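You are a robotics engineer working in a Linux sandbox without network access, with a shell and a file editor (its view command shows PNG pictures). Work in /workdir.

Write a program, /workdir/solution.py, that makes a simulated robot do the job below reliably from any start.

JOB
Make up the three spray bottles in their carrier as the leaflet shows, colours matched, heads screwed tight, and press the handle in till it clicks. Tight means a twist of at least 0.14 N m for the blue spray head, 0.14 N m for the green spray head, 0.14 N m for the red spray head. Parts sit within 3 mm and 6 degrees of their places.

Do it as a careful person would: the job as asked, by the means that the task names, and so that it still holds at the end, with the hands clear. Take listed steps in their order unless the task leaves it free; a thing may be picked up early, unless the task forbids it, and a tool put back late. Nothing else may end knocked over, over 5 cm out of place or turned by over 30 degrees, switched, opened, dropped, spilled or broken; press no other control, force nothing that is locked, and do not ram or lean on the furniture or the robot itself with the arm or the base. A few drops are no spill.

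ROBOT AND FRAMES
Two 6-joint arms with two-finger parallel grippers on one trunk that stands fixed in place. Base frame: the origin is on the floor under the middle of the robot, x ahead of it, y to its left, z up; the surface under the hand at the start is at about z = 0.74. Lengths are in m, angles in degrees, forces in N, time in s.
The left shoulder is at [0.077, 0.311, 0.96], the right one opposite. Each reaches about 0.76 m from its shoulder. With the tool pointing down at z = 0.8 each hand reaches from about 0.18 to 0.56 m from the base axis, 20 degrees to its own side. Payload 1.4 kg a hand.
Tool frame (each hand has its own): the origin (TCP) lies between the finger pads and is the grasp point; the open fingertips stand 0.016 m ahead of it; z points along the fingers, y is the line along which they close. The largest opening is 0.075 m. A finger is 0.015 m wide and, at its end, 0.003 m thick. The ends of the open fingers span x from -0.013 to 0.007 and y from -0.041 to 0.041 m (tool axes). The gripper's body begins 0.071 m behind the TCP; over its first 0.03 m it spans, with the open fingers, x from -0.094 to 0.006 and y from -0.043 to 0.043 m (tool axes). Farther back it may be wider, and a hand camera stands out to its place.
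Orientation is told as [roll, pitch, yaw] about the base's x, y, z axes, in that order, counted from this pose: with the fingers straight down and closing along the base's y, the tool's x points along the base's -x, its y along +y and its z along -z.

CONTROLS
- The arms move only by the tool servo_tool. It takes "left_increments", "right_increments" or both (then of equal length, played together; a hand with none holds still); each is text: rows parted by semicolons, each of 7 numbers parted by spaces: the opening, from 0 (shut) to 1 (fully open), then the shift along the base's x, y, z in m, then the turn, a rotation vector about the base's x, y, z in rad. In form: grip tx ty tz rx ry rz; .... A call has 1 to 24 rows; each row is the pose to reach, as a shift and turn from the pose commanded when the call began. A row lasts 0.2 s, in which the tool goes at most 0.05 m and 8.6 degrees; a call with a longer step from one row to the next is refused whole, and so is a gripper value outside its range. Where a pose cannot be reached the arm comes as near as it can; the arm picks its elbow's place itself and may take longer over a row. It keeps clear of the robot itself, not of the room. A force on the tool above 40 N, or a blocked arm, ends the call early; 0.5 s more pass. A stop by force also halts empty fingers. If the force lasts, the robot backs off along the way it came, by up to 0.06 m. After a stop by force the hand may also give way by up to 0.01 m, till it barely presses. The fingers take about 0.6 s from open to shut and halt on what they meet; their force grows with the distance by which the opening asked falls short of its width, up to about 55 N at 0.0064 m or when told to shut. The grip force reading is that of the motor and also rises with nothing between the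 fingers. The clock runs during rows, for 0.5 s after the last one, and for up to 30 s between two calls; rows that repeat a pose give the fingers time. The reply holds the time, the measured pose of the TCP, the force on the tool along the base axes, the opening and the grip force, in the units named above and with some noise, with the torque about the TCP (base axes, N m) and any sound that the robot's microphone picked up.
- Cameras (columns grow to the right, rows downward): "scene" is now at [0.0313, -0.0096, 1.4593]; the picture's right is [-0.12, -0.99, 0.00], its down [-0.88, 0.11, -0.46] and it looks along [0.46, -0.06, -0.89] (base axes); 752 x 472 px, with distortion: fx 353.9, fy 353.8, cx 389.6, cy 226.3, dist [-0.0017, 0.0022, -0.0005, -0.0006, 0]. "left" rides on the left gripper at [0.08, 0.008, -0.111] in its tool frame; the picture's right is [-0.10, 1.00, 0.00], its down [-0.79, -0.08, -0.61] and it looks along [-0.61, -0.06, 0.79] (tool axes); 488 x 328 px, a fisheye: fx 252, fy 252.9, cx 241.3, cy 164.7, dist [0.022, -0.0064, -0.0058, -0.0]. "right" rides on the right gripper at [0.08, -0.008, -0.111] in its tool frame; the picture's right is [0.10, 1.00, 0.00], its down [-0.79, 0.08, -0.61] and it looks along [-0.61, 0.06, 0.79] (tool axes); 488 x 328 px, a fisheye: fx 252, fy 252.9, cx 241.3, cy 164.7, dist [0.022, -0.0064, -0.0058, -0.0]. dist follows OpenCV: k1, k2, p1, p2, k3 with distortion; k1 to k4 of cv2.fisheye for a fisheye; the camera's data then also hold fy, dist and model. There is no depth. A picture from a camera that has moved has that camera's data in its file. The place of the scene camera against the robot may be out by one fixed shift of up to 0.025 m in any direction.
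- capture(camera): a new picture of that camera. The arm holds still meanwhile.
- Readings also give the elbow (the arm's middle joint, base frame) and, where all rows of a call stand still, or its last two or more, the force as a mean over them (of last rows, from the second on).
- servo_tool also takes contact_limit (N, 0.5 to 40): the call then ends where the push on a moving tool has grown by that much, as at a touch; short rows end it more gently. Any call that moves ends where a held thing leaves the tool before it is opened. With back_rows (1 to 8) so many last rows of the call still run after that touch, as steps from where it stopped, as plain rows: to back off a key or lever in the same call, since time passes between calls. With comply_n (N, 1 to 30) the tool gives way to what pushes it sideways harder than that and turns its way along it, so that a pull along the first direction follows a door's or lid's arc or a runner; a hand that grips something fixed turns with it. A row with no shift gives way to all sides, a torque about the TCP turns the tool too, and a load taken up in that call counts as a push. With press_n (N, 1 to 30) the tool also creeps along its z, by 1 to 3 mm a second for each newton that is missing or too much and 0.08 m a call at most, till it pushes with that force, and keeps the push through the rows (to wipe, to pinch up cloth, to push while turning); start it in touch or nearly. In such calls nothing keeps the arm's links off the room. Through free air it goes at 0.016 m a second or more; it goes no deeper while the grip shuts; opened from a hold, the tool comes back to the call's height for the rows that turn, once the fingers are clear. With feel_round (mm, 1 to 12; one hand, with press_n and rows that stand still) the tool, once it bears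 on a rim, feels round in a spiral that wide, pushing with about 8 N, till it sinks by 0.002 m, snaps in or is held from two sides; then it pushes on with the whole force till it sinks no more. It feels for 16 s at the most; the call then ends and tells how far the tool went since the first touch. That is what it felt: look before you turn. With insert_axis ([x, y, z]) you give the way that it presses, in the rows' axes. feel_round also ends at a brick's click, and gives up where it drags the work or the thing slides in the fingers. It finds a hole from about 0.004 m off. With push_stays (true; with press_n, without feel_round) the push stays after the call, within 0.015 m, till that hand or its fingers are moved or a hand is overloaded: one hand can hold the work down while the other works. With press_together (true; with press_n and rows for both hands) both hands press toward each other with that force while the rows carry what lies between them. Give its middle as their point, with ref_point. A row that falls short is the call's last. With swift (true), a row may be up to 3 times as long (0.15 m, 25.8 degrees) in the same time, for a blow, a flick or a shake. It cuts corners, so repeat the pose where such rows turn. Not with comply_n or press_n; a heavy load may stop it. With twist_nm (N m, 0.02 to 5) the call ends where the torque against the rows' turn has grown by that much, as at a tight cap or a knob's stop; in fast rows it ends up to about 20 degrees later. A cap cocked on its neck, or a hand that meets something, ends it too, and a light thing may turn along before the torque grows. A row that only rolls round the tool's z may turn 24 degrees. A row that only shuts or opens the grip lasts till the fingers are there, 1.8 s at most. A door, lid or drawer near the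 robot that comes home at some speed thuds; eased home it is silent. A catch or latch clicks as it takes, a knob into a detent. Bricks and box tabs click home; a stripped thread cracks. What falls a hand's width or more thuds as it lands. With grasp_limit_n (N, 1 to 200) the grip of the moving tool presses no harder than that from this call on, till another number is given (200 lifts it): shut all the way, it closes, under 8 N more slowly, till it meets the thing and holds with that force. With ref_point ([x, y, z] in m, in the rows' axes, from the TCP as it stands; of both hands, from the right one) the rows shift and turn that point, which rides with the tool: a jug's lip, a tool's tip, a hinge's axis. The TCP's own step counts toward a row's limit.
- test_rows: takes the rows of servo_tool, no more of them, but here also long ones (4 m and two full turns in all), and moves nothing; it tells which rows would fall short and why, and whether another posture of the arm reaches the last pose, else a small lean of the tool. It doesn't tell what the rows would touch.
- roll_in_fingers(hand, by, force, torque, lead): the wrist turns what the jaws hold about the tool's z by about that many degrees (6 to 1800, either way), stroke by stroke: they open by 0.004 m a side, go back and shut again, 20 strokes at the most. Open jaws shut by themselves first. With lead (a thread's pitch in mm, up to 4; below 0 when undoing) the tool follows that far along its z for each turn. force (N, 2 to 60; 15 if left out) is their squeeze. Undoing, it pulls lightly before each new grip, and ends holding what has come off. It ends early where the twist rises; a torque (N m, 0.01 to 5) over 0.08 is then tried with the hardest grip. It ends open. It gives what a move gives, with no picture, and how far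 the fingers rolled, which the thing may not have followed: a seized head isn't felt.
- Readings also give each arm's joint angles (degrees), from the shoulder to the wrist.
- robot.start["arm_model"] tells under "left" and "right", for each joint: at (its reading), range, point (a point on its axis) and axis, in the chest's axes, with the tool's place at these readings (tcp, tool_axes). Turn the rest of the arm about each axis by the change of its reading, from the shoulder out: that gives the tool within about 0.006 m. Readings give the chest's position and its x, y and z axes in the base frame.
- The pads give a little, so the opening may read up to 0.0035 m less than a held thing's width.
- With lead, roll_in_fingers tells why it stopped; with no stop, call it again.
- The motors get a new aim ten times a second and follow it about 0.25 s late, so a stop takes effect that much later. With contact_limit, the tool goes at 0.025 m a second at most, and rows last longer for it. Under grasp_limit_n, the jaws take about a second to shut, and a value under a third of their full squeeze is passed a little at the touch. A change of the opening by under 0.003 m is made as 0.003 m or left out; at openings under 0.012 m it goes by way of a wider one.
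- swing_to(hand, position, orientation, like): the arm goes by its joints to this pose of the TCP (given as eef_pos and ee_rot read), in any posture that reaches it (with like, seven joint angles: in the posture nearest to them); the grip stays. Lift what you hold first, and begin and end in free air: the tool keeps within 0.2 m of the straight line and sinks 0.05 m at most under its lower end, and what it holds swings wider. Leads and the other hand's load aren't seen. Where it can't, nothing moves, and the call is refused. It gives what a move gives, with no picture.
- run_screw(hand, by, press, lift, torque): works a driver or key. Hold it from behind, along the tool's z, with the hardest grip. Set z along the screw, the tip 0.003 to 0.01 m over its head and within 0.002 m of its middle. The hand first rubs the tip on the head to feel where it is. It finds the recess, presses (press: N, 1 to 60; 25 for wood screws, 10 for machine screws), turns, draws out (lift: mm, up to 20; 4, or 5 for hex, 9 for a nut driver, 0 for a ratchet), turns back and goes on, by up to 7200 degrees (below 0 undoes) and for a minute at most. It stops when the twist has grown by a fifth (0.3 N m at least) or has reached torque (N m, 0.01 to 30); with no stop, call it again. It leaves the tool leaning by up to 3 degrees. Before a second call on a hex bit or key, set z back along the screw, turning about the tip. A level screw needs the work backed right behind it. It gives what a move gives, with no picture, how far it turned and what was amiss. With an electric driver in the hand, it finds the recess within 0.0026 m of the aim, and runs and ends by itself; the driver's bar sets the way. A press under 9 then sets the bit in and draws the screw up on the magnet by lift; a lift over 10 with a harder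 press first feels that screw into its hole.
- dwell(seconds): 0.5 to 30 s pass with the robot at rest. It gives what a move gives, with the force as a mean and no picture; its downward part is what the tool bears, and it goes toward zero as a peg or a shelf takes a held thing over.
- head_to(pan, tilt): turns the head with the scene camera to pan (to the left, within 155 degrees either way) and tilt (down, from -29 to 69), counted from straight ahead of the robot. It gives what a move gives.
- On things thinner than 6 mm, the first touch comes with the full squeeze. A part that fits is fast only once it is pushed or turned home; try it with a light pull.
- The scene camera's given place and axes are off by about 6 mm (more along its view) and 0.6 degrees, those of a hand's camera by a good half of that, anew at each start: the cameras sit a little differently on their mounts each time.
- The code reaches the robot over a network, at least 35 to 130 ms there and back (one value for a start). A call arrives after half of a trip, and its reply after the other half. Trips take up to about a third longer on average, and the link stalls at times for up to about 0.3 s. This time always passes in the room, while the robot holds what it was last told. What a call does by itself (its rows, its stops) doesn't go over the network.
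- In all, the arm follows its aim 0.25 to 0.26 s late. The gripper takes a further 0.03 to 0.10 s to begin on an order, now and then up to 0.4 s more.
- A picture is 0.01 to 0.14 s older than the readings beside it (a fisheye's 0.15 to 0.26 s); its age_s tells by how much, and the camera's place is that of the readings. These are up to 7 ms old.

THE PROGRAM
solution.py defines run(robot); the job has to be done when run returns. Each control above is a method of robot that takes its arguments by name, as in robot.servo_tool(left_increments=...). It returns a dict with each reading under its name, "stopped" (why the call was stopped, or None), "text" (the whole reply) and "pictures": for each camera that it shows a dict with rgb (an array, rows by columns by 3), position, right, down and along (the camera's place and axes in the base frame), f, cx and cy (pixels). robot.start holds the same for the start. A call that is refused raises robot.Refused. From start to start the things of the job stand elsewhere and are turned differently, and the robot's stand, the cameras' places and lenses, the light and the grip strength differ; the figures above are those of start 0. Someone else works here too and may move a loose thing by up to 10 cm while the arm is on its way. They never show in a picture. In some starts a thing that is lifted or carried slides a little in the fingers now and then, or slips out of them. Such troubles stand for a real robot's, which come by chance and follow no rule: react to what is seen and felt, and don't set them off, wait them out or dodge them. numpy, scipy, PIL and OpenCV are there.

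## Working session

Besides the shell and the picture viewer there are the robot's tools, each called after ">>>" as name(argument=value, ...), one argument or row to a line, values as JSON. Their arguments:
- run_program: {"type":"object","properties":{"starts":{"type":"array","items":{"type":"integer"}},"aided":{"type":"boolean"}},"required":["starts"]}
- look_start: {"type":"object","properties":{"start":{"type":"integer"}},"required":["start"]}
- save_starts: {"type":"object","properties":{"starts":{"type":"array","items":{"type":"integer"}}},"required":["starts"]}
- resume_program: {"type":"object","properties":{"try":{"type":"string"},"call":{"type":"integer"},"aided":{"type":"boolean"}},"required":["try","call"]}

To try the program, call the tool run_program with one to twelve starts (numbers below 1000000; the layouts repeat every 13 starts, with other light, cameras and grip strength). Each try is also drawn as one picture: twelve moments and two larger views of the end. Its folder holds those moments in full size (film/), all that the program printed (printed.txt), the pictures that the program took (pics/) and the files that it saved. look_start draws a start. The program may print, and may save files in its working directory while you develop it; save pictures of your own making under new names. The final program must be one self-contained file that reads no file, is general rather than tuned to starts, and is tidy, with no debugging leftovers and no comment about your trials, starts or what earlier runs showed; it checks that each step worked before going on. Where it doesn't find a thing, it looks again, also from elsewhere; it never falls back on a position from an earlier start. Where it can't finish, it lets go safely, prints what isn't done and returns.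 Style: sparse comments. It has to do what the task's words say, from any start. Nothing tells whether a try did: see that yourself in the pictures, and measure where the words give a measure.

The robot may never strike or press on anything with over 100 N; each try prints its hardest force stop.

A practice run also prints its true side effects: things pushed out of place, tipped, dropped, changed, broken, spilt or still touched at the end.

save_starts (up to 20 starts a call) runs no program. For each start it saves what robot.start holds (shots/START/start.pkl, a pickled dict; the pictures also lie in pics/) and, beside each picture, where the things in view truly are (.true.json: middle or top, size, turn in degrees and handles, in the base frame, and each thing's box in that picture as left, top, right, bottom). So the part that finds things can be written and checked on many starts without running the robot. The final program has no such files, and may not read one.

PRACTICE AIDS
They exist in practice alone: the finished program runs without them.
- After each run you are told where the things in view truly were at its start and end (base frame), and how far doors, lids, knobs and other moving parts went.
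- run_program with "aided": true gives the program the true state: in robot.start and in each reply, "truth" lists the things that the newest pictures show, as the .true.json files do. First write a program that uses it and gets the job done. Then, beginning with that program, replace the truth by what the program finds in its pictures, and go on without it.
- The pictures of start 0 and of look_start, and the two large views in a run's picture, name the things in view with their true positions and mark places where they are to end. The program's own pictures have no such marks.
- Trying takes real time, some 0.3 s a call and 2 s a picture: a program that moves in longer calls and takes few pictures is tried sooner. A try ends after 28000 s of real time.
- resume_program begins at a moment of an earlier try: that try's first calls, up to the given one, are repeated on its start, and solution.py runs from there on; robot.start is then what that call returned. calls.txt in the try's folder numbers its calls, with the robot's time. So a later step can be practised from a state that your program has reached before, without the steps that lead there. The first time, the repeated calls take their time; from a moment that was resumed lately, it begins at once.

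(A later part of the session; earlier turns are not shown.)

>>> run_program(
  starts=[107,101,97,104,105,106,109,114,120,121,129,139],
  aided=false,
)

```text
start 107: the program ran to its end; ended at 2021 s after 992 calls; force stops 0; side effects: none; picture: runs/053_start107/film.png
truly, at the start (base frame, m): bottle carrier middle [0.439, 0.004, 0.769], turned 98.0 degrees; blue spray bottle middle [0.407, 0.243, 0.815], turned 0.0 degrees; blue neck ring middle [0.322, 0.314, 0.754], turned -90.0 degrees; dip tube middle [0.522, 0.3, 0.822], turned -90.0 degrees; green spray bottle middle [0.381, 0.467, 0.765], turned -3.0 degrees; green neck ring middle [0.595, 0.276, 0.754], turned -167.0 degrees; dip tube middle [0.522, 0.24, 0.822], turned -90.0 degrees; red spray bottle middle [0.432, 0.47, 0.765], turned 177.0 degrees; red neck ring middle [0.322, 0.242, 0.754], turned -90.0 degrees; dip tube middle [0.522, 0.18, 0.822], turned -90.0 degrees; blue spray head middle [0.4, -0.417, 0.759], turned -118.0 degrees; green spray head middle [0.401, -0.217, 0.768], turned -47.0 degrees; red spray head middle [0.529, -0.346, 0.763], turned 94.0 degrees; carrying handle middle [0.517, -0.23, 0.864], turned -90.0 degrees; drying rack middle [0.372, -0.265, 0.759], turned -90.0 degrees; brown carton right bottom flap middle [0.334, 0.67, 0.744], turned to -0.0 degrees (shut 90.0, open 0.0)
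truly, at the end (base frame, m): bottle carrier middle [0.443, 0.005, 0.769], turned 106.0 degrees; blue spray bottle middle [0.387, -0.01, 0.82], turned 106.0 degrees; blue neck ring middle [0.388, -0.01, 0.864], turned 46.0 degrees; green spray bottle middle [0.484, -0.036, 0.82], turned 173.0 degrees; green neck ring middle [0.484, -0.036, 0.864], turned -118.0 degrees; red spray bottle middle [0.456, 0.061, 0.82], turned 43.0 degrees; red neck ring middle [0.456, 0.061, 0.864], turned 141.0 degrees; blue spray head middle [0.377, -0.013, 0.905], turned 17.0 degrees; green spray head middle [0.492, -0.044, 0.905], turned 136.0 degrees; red spray head middle [0.459, 0.071, 0.905], turned -104.0 degrees; carrying handle middle [0.443, 0.005, 0.87], turned -74.0 degrees; brown carton right bottom flap middle [0.334, 0.67, 0.744], turned to -0.0 degrees (shut 90.0, open 0.0); brown carton back bottom flap middle [0.33, 0.705, 0.751], turned to 0.0 degrees (shut 90.0, open 0.0); drying rack middle [0.372, -0.265, 0.759], turned -90.0 degrees; brown carton right wall middle [0.419, 0.67, 0.744], turned to 2.0 degrees (shut 90.0, open 0.0); brown carton back wall middle [0.419, 0.705, 0.751], turned to 178.0 degrees (shut 90.0, open 0.0)
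truly, parts that move: brown carton right bottom flap turns from 90 (shut) to 0 (open) degrees: -0 at the start, -0 to -0 on the way, -0 at the end; brown carton right wall turns from 90 (shut) to 0 (open) degrees: 2 at the start, 2 to 2 on the way, 2 at the end; brown carton back bottom flap turns from 90 (shut) to 0 (open) degrees: 0 at the start, 0 to 0 on the way, 0 at the end; brown carton back wall turns from 90 (shut) to 0 (open) degrees: 178 at the start, 178 to 178 on the way, 178 at the end
Trying again: the red ring could not be lifted: stopped in row 6 (left hand): the held thing left the tool; the commanded pose is now the measured one.
Trying again: the left hand did not get hold of the red ring.
Trying again: the right hand cannot reach that far.
Trying again: the right hand did not get hold of the red head.
Trying again: the right arm stopped on its way: right hand out of reach, approached as far as the arm can.
Trying again: the right hand met something: right hand out of reach, approached as far as the arm can.
Trying again: the right arm stopped on its way: right hand out of reach, approached as far as the arm can.
Done.
992 calls, t 2021, real 3835, cpu 158

start 101: the program ran to its end; ended at 1840 s after 896 calls; force stops 0; side effects: none; picture: runs/053_start101/film.png
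truly, at the start (base frame, m): bottle carrier middle [0.433, -0.149, 0.769], turned -13.0 degrees; blue spray bottle middle [0.595, 0.188, 0.815], turned -59.0 degrees; blue neck ring middle [0.592, 0.115, 0.754], turned -18.0 degrees; dip tube middle [0.513, 0.143, 0.822], turned -92.0 degrees; green spray bottle middle [0.431, 0.165, 0.815], turned -8.0 degrees; green neck ring middle [0.255, -0.023, 0.754], turned 68.0 degrees; dip tube middle [0.511, 0.083, 0.822], turned -92.0 degrees; red spray bottle middle [0.439, 0.02, 0.815], turned -173.0 degrees; red neck ring middle [0.364, 0.018, 0.754], turned 2.0 degrees; dip tube middle [0.508, 0.023, 0.822], turned -92.0 degrees; blue spray head middle [0.412, -0.513, 0.763], turned -104.0 degrees; green spray head middle [0.5, -0.475, 0.763], turned -172.0 degrees; red spray head middle [0.394, -0.393, 0.767], turned -89.0 degrees; carrying handle middle [0.489, -0.386, 0.864], turned -92.0 degrees; brown carton right bottom flap middle [0.284, 0.52, 0.744], turned to -0.0 degrees (shut 90.0, open 0.0); brown carton back bottom flap middle [0.28, 0.555, 0.751], turned to 0.0 degrees (shut 90.0, open 0.0)
truly, at the end (base frame, m): bottle carrier middle [0.433, -0.149, 0.769], turned -13.0 degrees; blue spray bottle middle [0.447, -0.092, 0.82], turned -65.0 degrees; blue neck ring middle [0.448, -0.092, 0.864], turned 25.0 degrees; green spray bottle middle [0.377, -0.166, 0.82], turned -142.0 degrees; green neck ring middle [0.376, -0.166, 0.864], turned 44.0 degrees; red spray bottle middle [0.476, -0.19, 0.82], turned 83.0 degrees; red neck ring middle [0.477, -0.189, 0.864], turned -109.0 degrees; blue spray head middle [0.449, -0.081, 0.905], turned -103.0 degrees; green spray head middle [0.366, -0.169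, 0.905], turned 17.0 degrees; red spray head middle [0.484, -0.197, 0.905], turned 137.0 degrees; carrying handle middle [0.433, -0.149, 0.87], turned -13.0 degrees; brown carton back bottom flap middle [0.28, 0.555, 0.751], turned to 0.0 degrees (shut 90.0, open 0.0); brown carton right bottom flap middle [0.284, 0.52, 0.744], turned to -0.0 degrees (shut 90.0, open 0.0); drying rack middle [0.343, -0.416, 0.759], turned -92.0 degrees; brown carton right wall middle [0.369, 0.52, 0.744], turned to 2.0 degrees (shut 90.0, open 0.0); brown carton back wall middle [0.369, 0.555, 0.751], turned to 178.0 degrees (shut 90.0, open 0.0)
truly, parts that move: brown carton right bottom flap turns from 90 (shut) to 0 (open) degrees: -0 at the start, -0 to -0 on the way, -0 at the end; brown carton back bottom flap turns from 90 (shut) to 0 (open) degrees: 0 at the start, 0 to 0 on the way, 0 at the end; brown carton right wall turns from 90 (shut) to 0 (open) degrees: 2 at the start, 2 to 2 on the way, 2 at the end; brown carton back wall turns from 90 (shut) to 0 (open) degrees: 178 at the start, 178 to 178 on the way, 178 at the end
Trying again: the blue head does not go in.
Trying again: the right arm has no free way.
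Done.
896 calls, t 1840, real 3650, cpu 142

start 97: the program ran to its end; ended at 1903 s after 890 calls; force stops 0; side effects: none; picture: runs/053_start97/film.png
truly, at the start (base frame, m): bottle carrier middle [0.404, -0.124, 0.769], turned 154.0 degrees; blue spray bottle middle [0.443, 0.102, 0.815], turned -30.0 degrees; blue neck ring middle [0.341, 0.208, 0.754], turned 91.0 degrees; dip tube middle [0.574, 0.177, 0.822], turned -92.0 degrees; green spray bottle middle [0.448, 0.338, 0.766], turned -3.0 degrees; green neck ring middle [0.371, 0.053, 0.754], turned -92.0 degrees; dip tube middle [0.572, 0.117, 0.822], turned -92.0 degrees; red spray bottle middle [0.585, -0.099, 0.815], turned 11.0 degrees; red neck ring middle [0.347, 0.118, 0.754], turned -103.0 degrees; dip tube middle [0.571, 0.057, 0.822], turned -92.0 degrees; blue spray head middle [0.411, -0.493, 0.768], turned -17.0 degrees; green spray head middle [0.48, -0.482, 0.763], turned -102.0 degrees; red spray head middle [0.392, -0.347, 0.773], turned 150.0 degrees; carrying handle middle [0.554, -0.352, 0.864], turned -92.0 degrees; brown carton right bottom flap middle [0.334, 0.57, 0.744], turned to -0.0 degrees (shut 90.0, open 0.0); brown carton back bottom flap middle [0.33, 0.605, 0.751], turned to 0.0 degrees (shut 90.0, open 0.0)
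truly, at the end (base frame, m): bottle carrier middle [0.404, -0.124, 0.769], turned 154.0 degrees; blue spray bottle middle [0.379, -0.175, 0.82], turned 44.0 degrees; blue neck ring middle [0.379, -0.176, 0.864], turned 159.0 degrees; green spray bottle middle [0.461, -0.119, 0.82], turned 73.0 degrees; green neck ring middle [0.461, -0.118, 0.864], turned 82.0 degrees; red spray bottle middle [0.372, -0.075, 0.82], turned -70.0 degrees; red neck ring middle [0.372, -0.076, 0.864], turned -159.0 degrees; blue spray head middle [0.374, -0.185, 0.905], turned 65.0 degrees; green spray head middle [0.472, -0.118, 0.905], turned -175.0 degrees; red spray head middle [0.366, -0.066, 0.905], turned -55.0 degrees; carrying handle middle [0.404, -0.124, 0.87], turned -26.0 degrees; brown carton right bottom flap middle [0.334, 0.57, 0.744], turned to -0.0 degrees (shut 90.0, open 0.0); brown carton back bottom flap middle [0.33, 0.605, 0.751], turned to 0.0 degrees (shut 90.0, open 0.0); drying rack middle [0.409, -0.383, 0.759], turned -92.0 degrees; brown carton right wall middle [0.419, 0.57, 0.744], turned to 2.0 degrees (shut 90.0, open 0.0); brown carton back wall middle [0.419, 0.605, 0.751], turned to 178.0 degrees (shut 90.0, open 0.0)
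truly, parts that move: brown carton right bottom flap turns from 90 (shut) to 0 (open) degrees: -0 at the start, -0 to -0 on the way, -0 at the end; brown carton back bottom flap turns from 90 (shut) to 0 (open) degrees: 0 at the start, 0 to 0 on the way, 0 at the end; brown carton right wall turns from 90 (shut) to 0 (open) degrees: 2 at the start, 2 to 2 on the way, 2 at the end; brown carton back wall turns from 90 (shut) to 0 (open) degrees: 178 at the start, 178 to 178 on the way, 178 at the end
Done.
890 calls, t 1903, real 3614, cpu 121

start 104: the program ran to its end; ended at 1741 s after 822 calls; force stops 0; side effects: none; picture: runs/053_start104/film.png
truly, at the start (base frame, m): bottle carrier middle [0.358, -0.072, 0.769], turned -1.0 degrees; blue spray bottle middle [0.436, 0.234, 0.815], turned 29.0 degrees; blue neck ring middle [0.386, 0.336, 0.752], turned -22.0 degrees; dip tube middle [0.522, 0.25, 0.823], turned -90.0 degrees; green spray bottle middle [0.462, 0.326, 0.815], turned 34.0 degrees; green neck ring middle [0.623, 0.241, 0.754], turned 153.0 degrees; dip tube middle [0.522, 0.19, 0.822], turned -90.0 degrees; red spray bottle middle [0.437, 0.11, 0.815], turned -91.0 degrees; red neck ring middle [0.322, 0.192, 0.754], turned -90.0 degrees; dip tube middle [0.522, 0.13, 0.822], turned -90.0 degrees; blue spray head middle [0.333, -0.5, 0.754], turned 170.0 degrees; green spray head middle [0.517, 0.005, 0.763], turned 120.0 degrees; red spray head middle [0.434, -0.447, 0.763], turned -98.0 degrees; carrying handle middle [0.517, -0.28, 0.864], turned -90.0 degrees; drying rack middle [0.372, -0.315, 0.759], turned -90.0 degrees; brown carton right bottom flap middle [0.334, 0.62, 0.744], turned to -0.0 degrees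 (shut 90.0, open 0.0)
truly, at the end (base frame, m): bottle carrier middle [0.358, -0.072, 0.769], turned -1.0 degrees; blue spray bottle middle [0.36, -0.015, 0.82], turned -166.0 degrees; blue neck ring middle [0.36, -0.014, 0.864], turned 68.0 degrees; green spray bottle middle [0.306, -0.099, 0.82], turned -115.0 degrees; green neck ring middle [0.307, -0.1, 0.864], turned -24.0 degrees; red spray bottle middle [0.408, -0.102, 0.82], turned -72.0 degrees; red neck ring middle [0.408, -0.101, 0.864], turned -94.0 degrees; blue spray head middle [0.36, -0.004, 0.905], turned -90.0 degrees; green spray head middle [0.297, -0.104, 0.905], turned 29.0 degrees; red spray head middle [0.418, -0.107, 0.905], turned 150.0 degrees; carrying handle middle [0.358, -0.072, 0.87], turned -1.0 degrees; brown carton right bottom flap middle [0.334, 0.62, 0.744], turned to -0.0 degrees (shut 90.0, open 0.0); brown carton back bottom flap middle [0.33, 0.655, 0.751], turned to 0.0 degrees (shut 90.0, open 0.0); drying rack middle [0.372, -0.315, 0.759], turned -90.0 degrees; brown carton right wall middle [0.419, 0.62, 0.744], turned to 2.0 degrees (shut 90.0, open 0.0); brown carton back wall middle [0.419, 0.655, 0.751], turned to 178.0 degrees (shut 90.0, open 0.0)
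truly, parts that move: brown carton right bottom flap turns from 90 (shut) to 0 (open) degrees: -0 at the start, -0 to -0 on the way, -0 at the end; brown carton back bottom flap turns from 90 (shut) to 0 (open) degrees: 0 at the start, 0 to 0 on the way, 0 at the end; brown carton right wall turns from 90 (shut) to 0 (open) degrees: 2 at the start, 2 to 2 on the way, 2 at the end; brown carton back wall turns from 90 (shut) to 0 (open) degrees: 178 at the start, 178 to 178 on the way, 178 at the end
Trying again: the right arm stopped on its way: stopped in row 5 (right hand): the held thing left the tool; the commanded pose is now the measured one.
Done.
822 calls, t 1741, real 3358, cpu 118

start 105: the program ran to its end; ended at 1700 s after 844 calls; force stops 0; side effects: none; picture: runs/053_start105/film.png
truly, at the start (base frame, m): bottle carrier middle [0.413, -0.015, 0.769], turned 11.0 degrees; blue spray bottle middle [0.402, 0.226, 0.815], turned -111.0 degrees; blue neck ring middle [0.349, 0.367, 0.753], turned 149.0 degrees; dip tube middle [0.581, 0.281, 0.822], turned -90.0 degrees; green spray bottle middle [0.507, 0.35, 0.815], turned -136.0 degrees; green neck ring middle [0.329, 0.179, 0.754], turned -89.0 degrees; dip tube middle [0.581, 0.221, 0.822], turned -90.0 degrees; red spray bottle middle [0.466, 0.142, 0.815], turned 0.0 degrees; red neck ring middle [0.383, 0.3, 0.754], turned -92.0 degrees; dip tube middle [0.58, 0.161, 0.822], turned -90.0 degrees; blue spray head middle [0.411, -0.404, 0.766], turned -91.0 degrees; green spray head middle [0.469, -0.178, 0.766], turned 49.0 degrees; red spray head middle [0.506, -0.368, 0.763], turned -111.0 degrees; carrying handle middle [0.573, -0.249, 0.864], turned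 -90.0 degrees; drying rack middle [0.428, -0.283, 0.759], turned -90.0 degrees; brown carton right bottom flap middle [0.384, 0.67, 0.744], turned to -0.0 degrees (shut 90.0, open 0.0)
truly, at the end (base frame, m): bottle carrier middle [0.413, -0.015, 0.769], turned 11.0 degrees; blue spray bottle middle [0.401, 0.041, 0.82], turned -113.0 degrees; blue neck ring middle [0.402, 0.042, 0.864], turned 68.0 degrees; green spray bottle middle [0.368, -0.053, 0.82], turned 123.0 degrees; green neck ring middle [0.369, -0.052, 0.864], turned -97.0 degrees; red spray bottle middle [0.469, -0.033, 0.82], turned 108.0 degrees; red neck ring middle [0.469, -0.034, 0.864], turned 68.0 degrees; blue spray head middle [0.399, 0.052, 0.905], turned -79.0 degrees; green spray head middle [0.36, -0.06, 0.905], turned 42.0 degrees; red spray head middle [0.479, -0.037, 0.905], turned 161.0 degrees; carrying handle middle [0.413, -0.015, 0.87], turned -168.0 degrees; brown carton right bottom flap middle [0.384, 0.67, 0.744], turned to -0.0 degrees (shut 90.0, open 0.0); brown carton back bottom flap middle [0.38, 0.705, 0.751], turned to 0.0 degrees (shut 90.0, open 0.0); drying rack middle [0.428, -0.283, 0.759], turned -90.0 degrees; brown carton right wall middle [0.469, 0.67, 0.744], turned to 2.0 degrees (shut 90.0, open 0.0)
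truly, parts that move: brown carton right bottom flap turns from 90 (shut) to 0 (open) degrees: -0 at the start, -0 to -0 on the way, -0 at the end; brown carton back bottom flap turns from 90 (shut) to 0 (open) degrees: 0 at the start, 0 to 0 on the way, 0 at the end; brown carton right wall turns from 90 (shut) to 0 (open) degrees: 2 at the start, 2 to 2 on the way, 2 at the end
Done.
844 calls, t 1700, real 3299, cpu 93

start 106: the program ran to its end; ended at 1739 s after 818 calls; force stops 0; side effects: none; picture: runs/053_start106/film.png
truly, at the start (base frame, m): bottle carrier middle [0.394, 0.008, 0.769], turned -88.0 degrees; blue spray bottle middle [0.336, 0.415, 0.815], turned 97.0 degrees; blue neck ring middle [0.333, 0.314, 0.754], turned -27.0 degrees; dip tube middle [0.527, 0.339, 0.823], turned -90.0 degrees; green spray bottle middle [0.613, 0.348, 0.815], turned 100.0 degrees; green neck ring middle [0.346, 0.241, 0.754], turned 35.0 degrees; dip tube middle [0.528, 0.279, 0.822], turned -90.0 degrees; red spray bottle middle [0.439, 0.16, 0.815], turned -44.0 degrees; red neck ring middle [0.466, 0.428, 0.752], turned -109.0 degrees; dip tube middle [0.528, 0.219, 0.822], turned -90.0 degrees; blue spray head middle [0.416, -0.275, 0.768], turned 86.0 degrees; green spray head middle [0.37, -0.152, 0.791], turned 0.0 degrees; red spray head middle [0.353, -0.373, 0.761], turned -45.0 degrees; carrying handle middle [0.526, -0.191, 0.864], turned -90.0 degrees; drying rack middle [0.381, -0.227, 0.759], turned -90.0 degrees; brown carton right bottom flap middle [0.334, 0.72, 0.744], turned to -0.0 degrees (shut 90.0, open 0.0)
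truly, at the end (base frame, m): bottle carrier middle [0.394, 0.008, 0.769], turned -88.0 degrees; blue spray bottle middle [0.451, 0.01, 0.82], turned -27.0 degrees; blue neck ring middle [0.452, 0.01, 0.864], turned 150.0 degrees; green spray bottle middle [0.364, 0.057, 0.82], turned -99.0 degrees; green neck ring middle [0.364, 0.057, 0.864], turned -90.0 degrees; red spray bottle middle [0.365, -0.043, 0.82], turned -5.0 degrees; red neck ring middle [0.365, -0.042, 0.864], turned 171.0 degrees; blue spray head middle [0.462, 0.01, 0.905], turned -178.0 degrees; green spray head middle [0.358, 0.066, 0.905], turned -59.0 degrees; red spray head middle [0.36, -0.052, 0.905], turned 62.0 degrees; carrying handle middle [0.394, 0.008, 0.87], turned -88.0 degrees; brown carton right bottom flap middle [0.334, 0.72, 0.744], turned to -0.0 degrees (shut 90.0, open 0.0); brown carton back bottom flap middle [0.33, 0.755, 0.751], turned to 0.0 degrees (shut 90.0, open 0.0); storage label middle [0.567, 0.525, 0.815], turned -90.0 degrees; drying rack middle [0.381, -0.227, 0.759], turned -90.0 degrees; brown carton right wall middle [0.419, 0.72, 0.744], turned to 2.0 degrees (shut 90.0, open 0.0)
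truly, parts that move: brown carton right bottom flap turns from 90 (shut) to 0 (open) degrees: -0 at the start, -0 to -0 on the way, -0 at the end; brown carton back bottom flap turns from 90 (shut) to 0 (open) degrees: 0 at the start, 0 to 0 on the way, 0 at the end; brown carton right wall turns from 90 (shut) to 0 (open) degrees: 2 at the start, 2 to 2 on the way, 2 at the end; brown carton back wall turns from 90 (shut) to 0 (open) degrees: 178 at the start, 178 to 178 on the way, 178 at the end
Done.
818 calls, t 1739, real 3415, cpu 119

start 109: the program ran to its end; ended at 1856 s after 875 calls; force stops 0; side effects: none; picture: runs/053_start109/film.png
truly, at the start (base frame, m): bottle carrier middle [0.423, -0.111, 0.769], turned -90.0 degrees; blue spray bottle middle [0.621, 0.206, 0.815], turned 19.0 degrees; blue neck ring middle [0.288, 0.262, 0.754], turned -115.0 degrees; dip tube middle [0.534, 0.198, 0.822], turned -90.0 degrees; green spray bottle middle [0.313, 0.115, 0.815], turned -155.0 degrees; green neck ring middle [0.301, 0.044, 0.754], turned -169.0 degrees; dip tube middle [0.534, 0.138, 0.822], turned -90.0 degrees; red spray bottle middle [0.439, 0.098, 0.815], turned -21.0 degrees; red neck ring middle [0.281, -0.047, 0.754], turned -164.0 degrees; dip tube middle [0.534, 0.078, 0.822], turned -90.0 degrees; blue spray head middle [0.482, -0.451, 0.763], turned 28.0 degrees; green spray head middle [0.429, -0.278, 0.768], turned 64.0 degrees; red spray head middle [0.354, -0.38, 0.771], turned -132.0 degrees; carrying handle middle [0.526, -0.331, 0.864], turned -90.0 degrees; brown carton right bottom flap middle [0.334, 0.57, 0.744], turned to -0.0 degrees (shut 90.0, open 0.0); brown carton back bottom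 flap middle [0.33, 0.605, 0.751], turned to 0.0 degrees (shut 90.0, open 0.0)
truly, at the end (base frame, m): bottle carrier middle [0.423, -0.111, 0.769], turned -90.0 degrees; blue spray bottle middle [0.48, -0.111, 0.82], turned -76.0 degrees; blue neck ring middle [0.48, -0.111, 0.864], turned 59.0 degrees; green spray bottle middle [0.395, -0.061, 0.82], turned 89.0 degrees; green neck ring middle [0.395, -0.06, 0.864], turned 150.0 degrees; red spray bottle middle [0.393, -0.16, 0.82], turned 137.0 degrees; red neck ring middle [0.392, -0.16, 0.864], turned -83.0 degrees; blue spray head middle [0.491, -0.111, 0.905], turned 179.0 degrees; green spray head middle [0.389, -0.051, 0.905], turned -60.0 degrees; red spray head middle [0.387, -0.169, 0.905], turned 60.0 degrees; carrying handle middle [0.423, -0.111, 0.87], turned -90.0 degrees; brown carton right bottom flap middle [0.334, 0.57, 0.744], turned to -0.0 degrees (shut 90.0, open 0.0); brown carton back bottom flap middle [0.33, 0.605, 0.751], turned to 0.0 degrees (shut 90.0, open 0.0); drying rack middle [0.381, -0.365, 0.759], turned -90.0 degrees; brown carton right wall middle [0.419, 0.57, 0.744], turned to 2.0 degrees (shut 90.0, open 0.0); brown carton back wall middle [0.419, 0.605, 0.751], turned to 178.0 degrees (shut 90.0, open 0.0)
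truly, parts that move: brown carton right bottom flap turns from 90 (shut) to 0 (open) degrees: -0 at the start, -0 to -0 on the way, -0 at the end; brown carton back bottom flap turns from 90 (shut) to 0 (open) degrees: 0 at the start, 0 to 0 on the way, 0 at the end; brown carton right wall turns from 90 (shut) to 0 (open) degrees: 2 at the start, 2 to 2 on the way, 2 at the end; brown carton back wall turns from 90 (shut) to 0 (open) degrees: 178 at the start, 178 to 178 on the way, 178 at the end
Trying again: the right arm stopped on its way: stopped in row 6 (right hand): the held thing left the tool; the commanded pose is now the measured one.
Done.
875 calls, t 1856, real 3554, cpu 138

start 114: the program ran to its end; ended at 1969 s after 917 calls; force stops 0; side effects: none; picture: runs/053_start114/film.png
truly, at the start (base frame, m): bottle carrier middle [0.434, -0.149, 0.769], turned -13.0 degrees; blue spray bottle middle [0.595, 0.188, 0.815], turned -59.0 degrees; blue neck ring middle [0.592, 0.115, 0.754], turned -18.0 degrees; dip tube middle [0.512, 0.143, 0.822], turned -92.0 degrees; green spray bottle middle [0.431, 0.166, 0.815], turned -8.0 degrees; green neck ring middle [0.255, -0.022, 0.754], turned 68.0 degrees; dip tube middle [0.51, 0.083, 0.822], turned -92.0 degrees; red spray bottle middle [0.439, 0.02, 0.815], turned -173.0 degrees; red neck ring middle [0.364, 0.018, 0.754], turned 2.0 degrees; dip tube middle [0.508, 0.024, 0.822], turned -92.0 degrees; blue spray head middle [0.412, -0.513, 0.763], turned -104.0 degrees; green spray head middle [0.5, -0.475, 0.763], turned -172.0 degrees; red spray head middle [0.394, -0.393, 0.767], turned -89.0 degrees; carrying handle middle [0.489, -0.386, 0.864], turned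 -92.0 degrees; brown carton right bottom flap middle [0.284, 0.52, 0.744], turned to -0.0 degrees (shut 90.0, open 0.0); brown carton back bottom flap middle [0.28, 0.555, 0.751], turned to 0.0 degrees (shut 90.0, open 0.0)
truly, at the end (base frame, m): bottle carrier middle [0.434, -0.149, 0.769], turned -14.0 degrees; blue spray bottle middle [0.447, -0.092, 0.82], turned -67.0 degrees; blue neck ring middle [0.446, -0.092, 0.864], turned 32.0 degrees; green spray bottle middle [0.377, -0.165, 0.82], turned -142.0 degrees; green neck ring middle [0.377, -0.166, 0.864], turned 64.0 degrees; red spray bottle middle [0.475, -0.188, 0.82], turned 133.0 degrees; red neck ring middle [0.474, -0.188, 0.864], turned 43.0 degrees; blue spray head middle [0.449, -0.082, 0.905], turned -103.0 degrees; green spray head middle [0.367, -0.169, 0.905], turned 17.0 degrees; red spray head middle [0.483, -0.196, 0.905], turned 136.0 degrees; carrying handle middle [0.434, -0.149, 0.87], turned -15.0 degrees; brown carton back bottom flap middle [0.28, 0.555, 0.751], turned to 0.0 degrees (shut 90.0, open 0.0); brown carton right bottom flap middle [0.284, 0.52, 0.744], turned to -0.0 degrees (shut 90.0, open 0.0); drying rack middle [0.343, -0.416, 0.759], turned -92.0 degrees; brown carton back wall middle [0.369, 0.555, 0.751], turned to 178.0 degrees (shut 90.0, open 0.0); brown carton right wall middle [0.369, 0.52, 0.744], turned to 2.0 degrees (shut 90.0, open 0.0)
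truly, parts that move: brown carton right bottom flap turns from 90 (shut) to 0 (open) degrees: -0 at the start, -0 to -0 on the way, -0 at the end; brown carton back bottom flap turns from 90 (shut) to 0 (open) degrees: 0 at the start, 0 to 0 on the way, 0 at the end; brown carton right wall turns from 90 (shut) to 0 (open) degrees: 2 at the start, 2 to 2 on the way, 2 at the end; brown carton back wall turns from 90 (shut) to 0 (open) degrees: 178 at the start, 178 to 178 on the way, 178 at the end
Trying again: the green bottle is not seen where it should be.
Trying again: the green bottle is not seen where it should be.
Trying again: the green bottle is not seen where it should be.
Trying again: the left hand did not get hold of the green head.
Done.
917 calls, t 1969, real 3789, cpu 148

start 120: the program ran to its end; ended at 1978 s after 904 calls; force stops 0; side effects: none; picture: runs/053_start120/film.png
truly, at the start (base frame, m): bottle carrier middle [0.439, 0.004, 0.769], turned 98.0 degrees; blue spray bottle middle [0.407, 0.243, 0.815], turned 0.0 degrees; blue neck ring middle [0.322, 0.314, 0.754], turned -90.0 degrees; dip tube middle [0.522, 0.3, 0.822], turned -90.0 degrees; green spray bottle middle [0.381, 0.467, 0.765], turned -3.0 degrees; green neck ring middle [0.595, 0.276, 0.754], turned -166.0 degrees; dip tube middle [0.522, 0.24, 0.822], turned -90.0 degrees; red spray bottle middle [0.431, 0.47, 0.765], turned 177.0 degrees; red neck ring middle [0.322, 0.242, 0.754], turned -90.0 degrees; dip tube middle [0.522, 0.18, 0.822], turned -90.0 degrees; blue spray head middle [0.4, -0.417, 0.759], turned -118.0 degrees; green spray head middle [0.401, -0.217, 0.768], turned -47.0 degrees; red spray head middle [0.529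, -0.346, 0.763], turned 95.0 degrees; carrying handle middle [0.517, -0.23, 0.864], turned -90.0 degrees; drying rack middle [0.372, -0.265, 0.759], turned -90.0 degrees; brown carton right bottom flap middle [0.334, 0.67, 0.744], turned to -0.0 degrees (shut 90.0, open 0.0)
truly, at the end (base frame, m): bottle carrier middle [0.439, 0.004, 0.769], turned 98.0 degrees; blue spray bottle middle [0.382, -0.003, 0.82], turned -121.0 degrees; blue neck ring middle [0.382, -0.003, 0.864], turned 7.0 degrees; green spray bottle middle [0.475, -0.042, 0.82], turned -98.0 degrees; green neck ring middle [0.475, -0.042, 0.864], turned -128.0 degrees; red spray bottle middle [0.461, 0.058, 0.82], turned 73.0 degrees; red neck ring middle [0.461, 0.058, 0.864], turned -82.0 degrees; blue spray head middle [0.371, -0.005, 0.905], turned 9.0 degrees; green spray head middle [0.482, -0.05, 0.905], turned 128.0 degrees; red spray head middle [0.465, 0.069, 0.905], turned -111.0 degrees; carrying handle middle [0.439, 0.004, 0.87], turned -82.0 degrees; brown carton right bottom flap middle [0.334, 0.67, 0.744], turned to -0.0 degrees (shut 90.0, open 0.0); brown carton back bottom flap middle [0.33, 0.705, 0.751], turned to 0.0 degrees (shut 90.0, open 0.0); drying rack middle [0.372, -0.265, 0.759], turned -90.0 degrees; brown carton right wall middle [0.419, 0.67, 0.744], turned to 2.0 degrees (shut 90.0, open 0.0); brown carton back wall middle [0.419, 0.705, 0.751], turned to 178.0 degrees (shut 90.0, open 0.0)
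truly, parts that move: brown carton right bottom flap turns from 90 (shut) to 0 (open) degrees: -0 at the start, -0 to -0 on the way, -0 at the end; brown carton back bottom flap turns from 90 (shut) to 0 (open) degrees: 0 at the start, 0 to 0 on the way, 0 at the end; brown carton right wall turns from 90 (shut) to 0 (open) degrees: 2 at the start, 2 to 2 on the way, 2 at the end; brown carton back wall turns from 90 (shut) to 0 (open) degrees: 178 at the start, 178 to 178 on the way, 178 at the end
Done.
904 calls, t 1978, real 3719, cpu 151

start 121: the program ran to its end; ended at 1905 s after 887 calls; force stops 0; side effects: none; picture: runs/053_start121/film.png
truly, at the start (base frame, m): bottle carrier middle [0.558, -0.026, 0.769], turned -46.0 degrees; blue spray bottle middle [0.377, 0.151, 0.815], turned 44.0 degrees; blue neck ring middle [0.22, 0.16, 0.754], turned 14.0 degrees; dip tube middle [0.42, 0.272, 0.822], turned -46.0 degrees; green spray bottle middle [0.314, 0.277, 0.815], turned -28.0 degrees; green neck ring middle [0.405, 0.017, 0.754], turned -44.0 degrees; dip tube middle [0.462, 0.229, 0.822], turned -46.0 degrees; red spray bottle middle [0.469, 0.105, 0.815], turned -161.0 degrees; red neck ring middle [0.31, 0.034, 0.754], turned -80.0 degrees; dip tube middle [0.504, 0.186, 0.822], turned -46.0 degrees; blue spray head middle [0.702, -0.064, 0.763], turned -136.0 degrees; green spray head middle [0.597, -0.194, 0.763], turned -129.0 degrees; red spray head middle [0.665, -0.301, 0.763], turned -83.0 degrees; carrying handle middle [0.787, -0.11, 0.864], turned -46.0 degrees; tube stand middle [0.461, 0.229, 0.771], turned -46.0 degrees; storage label middle [0.313, 0.419, 0.815], turned -45.0 degrees
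truly, at the end (base frame, m): bottle carrier middle [0.406, 0.053, 0.769], turned -54.0 degrees; blue spray bottle middle [0.452, 0.086, 0.82], turned 70.0 degrees; blue neck ring middle [0.452, 0.085, 0.864], turned -20.0 degrees; green spray bottle middle [0.353, 0.075, 0.82], turned -36.0 degrees; green neck ring middle [0.353, 0.075, 0.864], turned -10.0 degrees; red spray bottle middle [0.412, -0.004, 0.82], turned -161.0 degrees; red neck ring middle [0.412, -0.004, 0.864], turned -83.0 degrees; blue spray head middle [0.461, 0.093, 0.905], turned -144.0 degrees; green spray head middle [0.343, 0.079, 0.905], turned -23.0 degrees; red spray head middle [0.413, -0.015, 0.905], turned 96.0 degrees; carrying handle middle [0.406, 0.053, 0.87], turned -54.0 degrees; storage label middle [0.313, 0.419, 0.815], turned -45.0 degrees; washing soda box middle [0.249, 0.553, 0.758], turned 48.0 degrees; label feeder middle [0.331, 0.437, 0.777], turned -45.0 degrees; liner box middle [0.189, 0.613, 0.76], turned 43.0 degrees; brown carton back top flap middle [0.108, 0.539, 0.751], turned to 0.0 degrees (shut 90.0, open 0.0)
truly, parts that move: brown carton back top flap turns from 90 (shut) to 0 (open) degrees: 0 at the start, 0 to 0 on the way, 0 at the end; brown carton back wall turns from 90 (shut) to 0 (open) degrees: 178 at the start, 178 to 178 on the way, 178 at the end; brown carton right top flap turns from 90 (shut) to 0 (open) degrees: -0 at the start, -0 to -0 on the way, -0 at the end
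Done.
887 calls, t 1905, real 3823, cpu 125

start 129: the program ran to its end; ended at 1857 s after 863 calls; force stops 0; side effects: none; picture: runs/053_start129/film.png
truly, at the start (base frame, m): bottle carrier middle [0.512, -0.11, 0.769], turned -90.0 degrees; blue spray bottle middle [0.507, 0.143, 0.815], turned 0.0 degrees; blue neck ring middle [0.421, 0.244, 0.754], turned -99.0 degrees; dip tube middle [0.622, 0.2, 0.822], turned -90.0 degrees; green spray bottle middle [0.492, 0.246, 0.815], turned -161.0 degrees; green neck ring middle [0.369, -0.11, 0.754], turned 179.0 degrees; dip tube middle [0.622, 0.14, 0.822], turned -90.0 degrees; red spray bottle middle [0.471, 0.047, 0.815], turned 87.0 degrees; red neck ring middle [0.582, 0.295, 0.751], turned 39.0 degrees; dip tube middle [0.622, 0.08, 0.822], turned -90.0 degrees; blue spray head middle [0.395, -0.438, 0.763], turned -124.0 degrees; green spray head middle [0.384, -0.325, 0.763], turned 93.0 degrees; red spray head middle [0.501, -0.284, 0.771], turned 58.0 degrees; carrying handle middle [0.617, -0.33, 0.864], turned -90.0 degrees; brown carton right bottom flap middle [0.434, 0.57, 0.744], turned to -0.0 degrees (shut 90.0, open 0.0); brown carton back bottom flap middle [0.43, 0.605, 0.751], turned to 0.0 degrees (shut 90.0, open 0.0)
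truly, at the end (base frame, m): bottle carrier middle [0.451, -0.075, 0.769], turned -102.0 degrees; blue spray bottle middle [0.508, -0.086, 0.82], turned 130.0 degrees; blue neck ring middle [0.509, -0.086, 0.864], turned 8.0 degrees; green spray bottle middle [0.433, -0.019, 0.82], turned 99.0 degrees; green neck ring middle [0.434, -0.018, 0.864], turned 116.0 degrees; red spray bottle middle [0.412, -0.117, 0.82], turned 166.0 degrees; red neck ring middle [0.412, -0.116, 0.864], turned 46.0 degrees; blue spray head middle [0.519, -0.088, 0.905], turned 169.0 degrees; green spray head middle [0.43, -0.008, 0.905], turned -72.0 degrees; red spray head middle [0.404, -0.125, 0.905], turned 48.0 degrees; carrying handle middle [0.451, -0.075, 0.87], turned -102.0 degrees; brown carton right bottom flap middle [0.434, 0.57, 0.744], turned to -0.0 degrees (shut 90.0, open 0.0); brown carton back bottom flap middle [0.43, 0.605, 0.751], turned to 0.0 degrees (shut 90.0, open 0.0); drying rack middle [0.472, -0.365, 0.759], turned -90.0 degrees
truly, parts that move: brown carton right bottom flap turns from 90 (shut) to 0 (open) degrees: -0 at the start, -0 to -0 on the way, -0 at the end; brown carton back bottom flap turns from 90 (shut) to 0 (open) degrees: 0 at the start, 0 to 0 on the way, 0 at the end; brown carton right wall turns from 90 (shut) to 0 (open) degrees: 2 at the start, 2 to 2 on the way, 2 at the end
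Done.
863 calls, t 1857, real 3602, cpu 112

start 139: the program ran to its end; ended at 1549 s after 730 calls; force stops 1, the hardest at 40 N; side effects: none; picture: runs/053_start139/film.png
truly, at the start (base frame, m): bottle carrier middle [0.546, -0.034, 0.769], turned -45.0 degrees; blue spray bottle middle [0.38, 0.344, 0.815], turned -130.0 degrees; blue neck ring middle [0.269, 0.133, 0.754], turned -173.0 degrees; dip tube middle [0.405, 0.263, 0.822], turned -45.0 degrees; green spray bottle middle [0.293, 0.235, 0.815], turned -149.0 degrees; green neck ring middle [0.391, 0.018, 0.754], turned 12.0 degrees; dip tube middle [0.447, 0.22, 0.822], turned -45.0 degrees; red spray bottle middle [0.374, 0.125, 0.815], turned 87.0 degrees; red neck ring middle [0.43, 0.079, 0.754], turned 52.0 degrees; dip tube middle [0.489, 0.178, 0.822], turned -45.0 degrees; blue spray head middle [0.788, -0.276, 0.768], turned 51.0 degrees; green spray head middle [0.573, -0.239, 0.763], turned 117.0 degrees; red spray head middle [0.69, -0.25, 0.791], turned 45.0 degrees; carrying handle middle [0.776, -0.115, 0.864], turned -45.0 degrees; tube stand middle [0.447, 0.221, 0.771], turned -45.0 degrees; storage label middle [0.313, 0.419, 0.815], turned -45.0 degrees
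truly, at the end (base frame, m): bottle carrier middle [0.546, -0.034, 0.769], turned -45.0 degrees; blue spray bottle middle [0.586, 0.008, 0.82], turned -119.0 degrees; blue neck ring middle [0.586, 0.008, 0.864], turned 136.0 degrees; dip tube middle [0.505, 0.185, 0.823], turned -63.0 degrees; green spray bottle middle [0.49, -0.019, 0.82], turned 139.0 degrees; green neck ring middle [0.49, -0.018, 0.864], turned -25.0 degrees; dip tube middle [0.586, 0.008, 0.833], turned -67.0 degrees; red spray bottle middle [0.561, -0.09, 0.82], turned 44.0 degrees; red neck ring middle [0.561, -0.09, 0.864], turned 74.0 degrees; dip tube middle [0.561, -0.09, 0.833], turned -81.0 degrees; blue spray head middle [0.788, -0.276, 0.768], turned 51.0 degrees; green spray head middle [0.573, -0.239, 0.763], turned 117.0 degrees; red spray head middle [0.69, -0.25, 0.791], turned 45.0 degrees; carrying handle middle [0.776, -0.115, 0.864], turned -45.0 degrees; storage label middle [0.313, 0.419, 0.815], turned -45.0 degrees; washing soda box middle [0.249, 0.553, 0.758], turned 48.0 degrees
Trying again: the dip tube 3 could not be lifted: stopped in row 5 (left hand): the held thing left the tool; the commanded pose is now the measured one.
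Trying again: the left arm stopped on its way: stopped in row 6 (left hand): the force on the tool passed its limit at 40 N (the readings are from after the stop); the commanded pose is now the measured one.
Trying again: the right hand did not get hold of the dip tube 3.
Trying again: the dip tube 3 is not where it was.
Trying again: the dip tube 3 is not where it was.
Trying again: the dip tube 3 is not where it was.
Trying again: the dip tube 3 is not where it was.
Left for later: the dip tube 3 is not where it was.
Trying again: the dip tube 3 is not where it was.
Left for later: the dip tube 3 is hard to get at.
Trying again: the dip tube 3 is not where it was.
Trying again: the dip tube 3 is not where it was.
Trying again: the dip tube 3 is not where it was.
Trying again: the dip tube 3 is out of reach.
Left for later: the dip tube 3 is not where it was.
Trying again: the dip tube 3 is out of reach.
Left for later: the dip tube 3 is out of reach.
Trying again: the dip tube 3 is out of reach.
Stopped: the dip tube 3 is out of reach.
Not done: the red head is not in its place; the green head is not in its place; the blue head is not in its place; the dip tube 3 is not in its place; the handle is not in its place.
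730 calls, t 1549, real 2409, cpu 229
```

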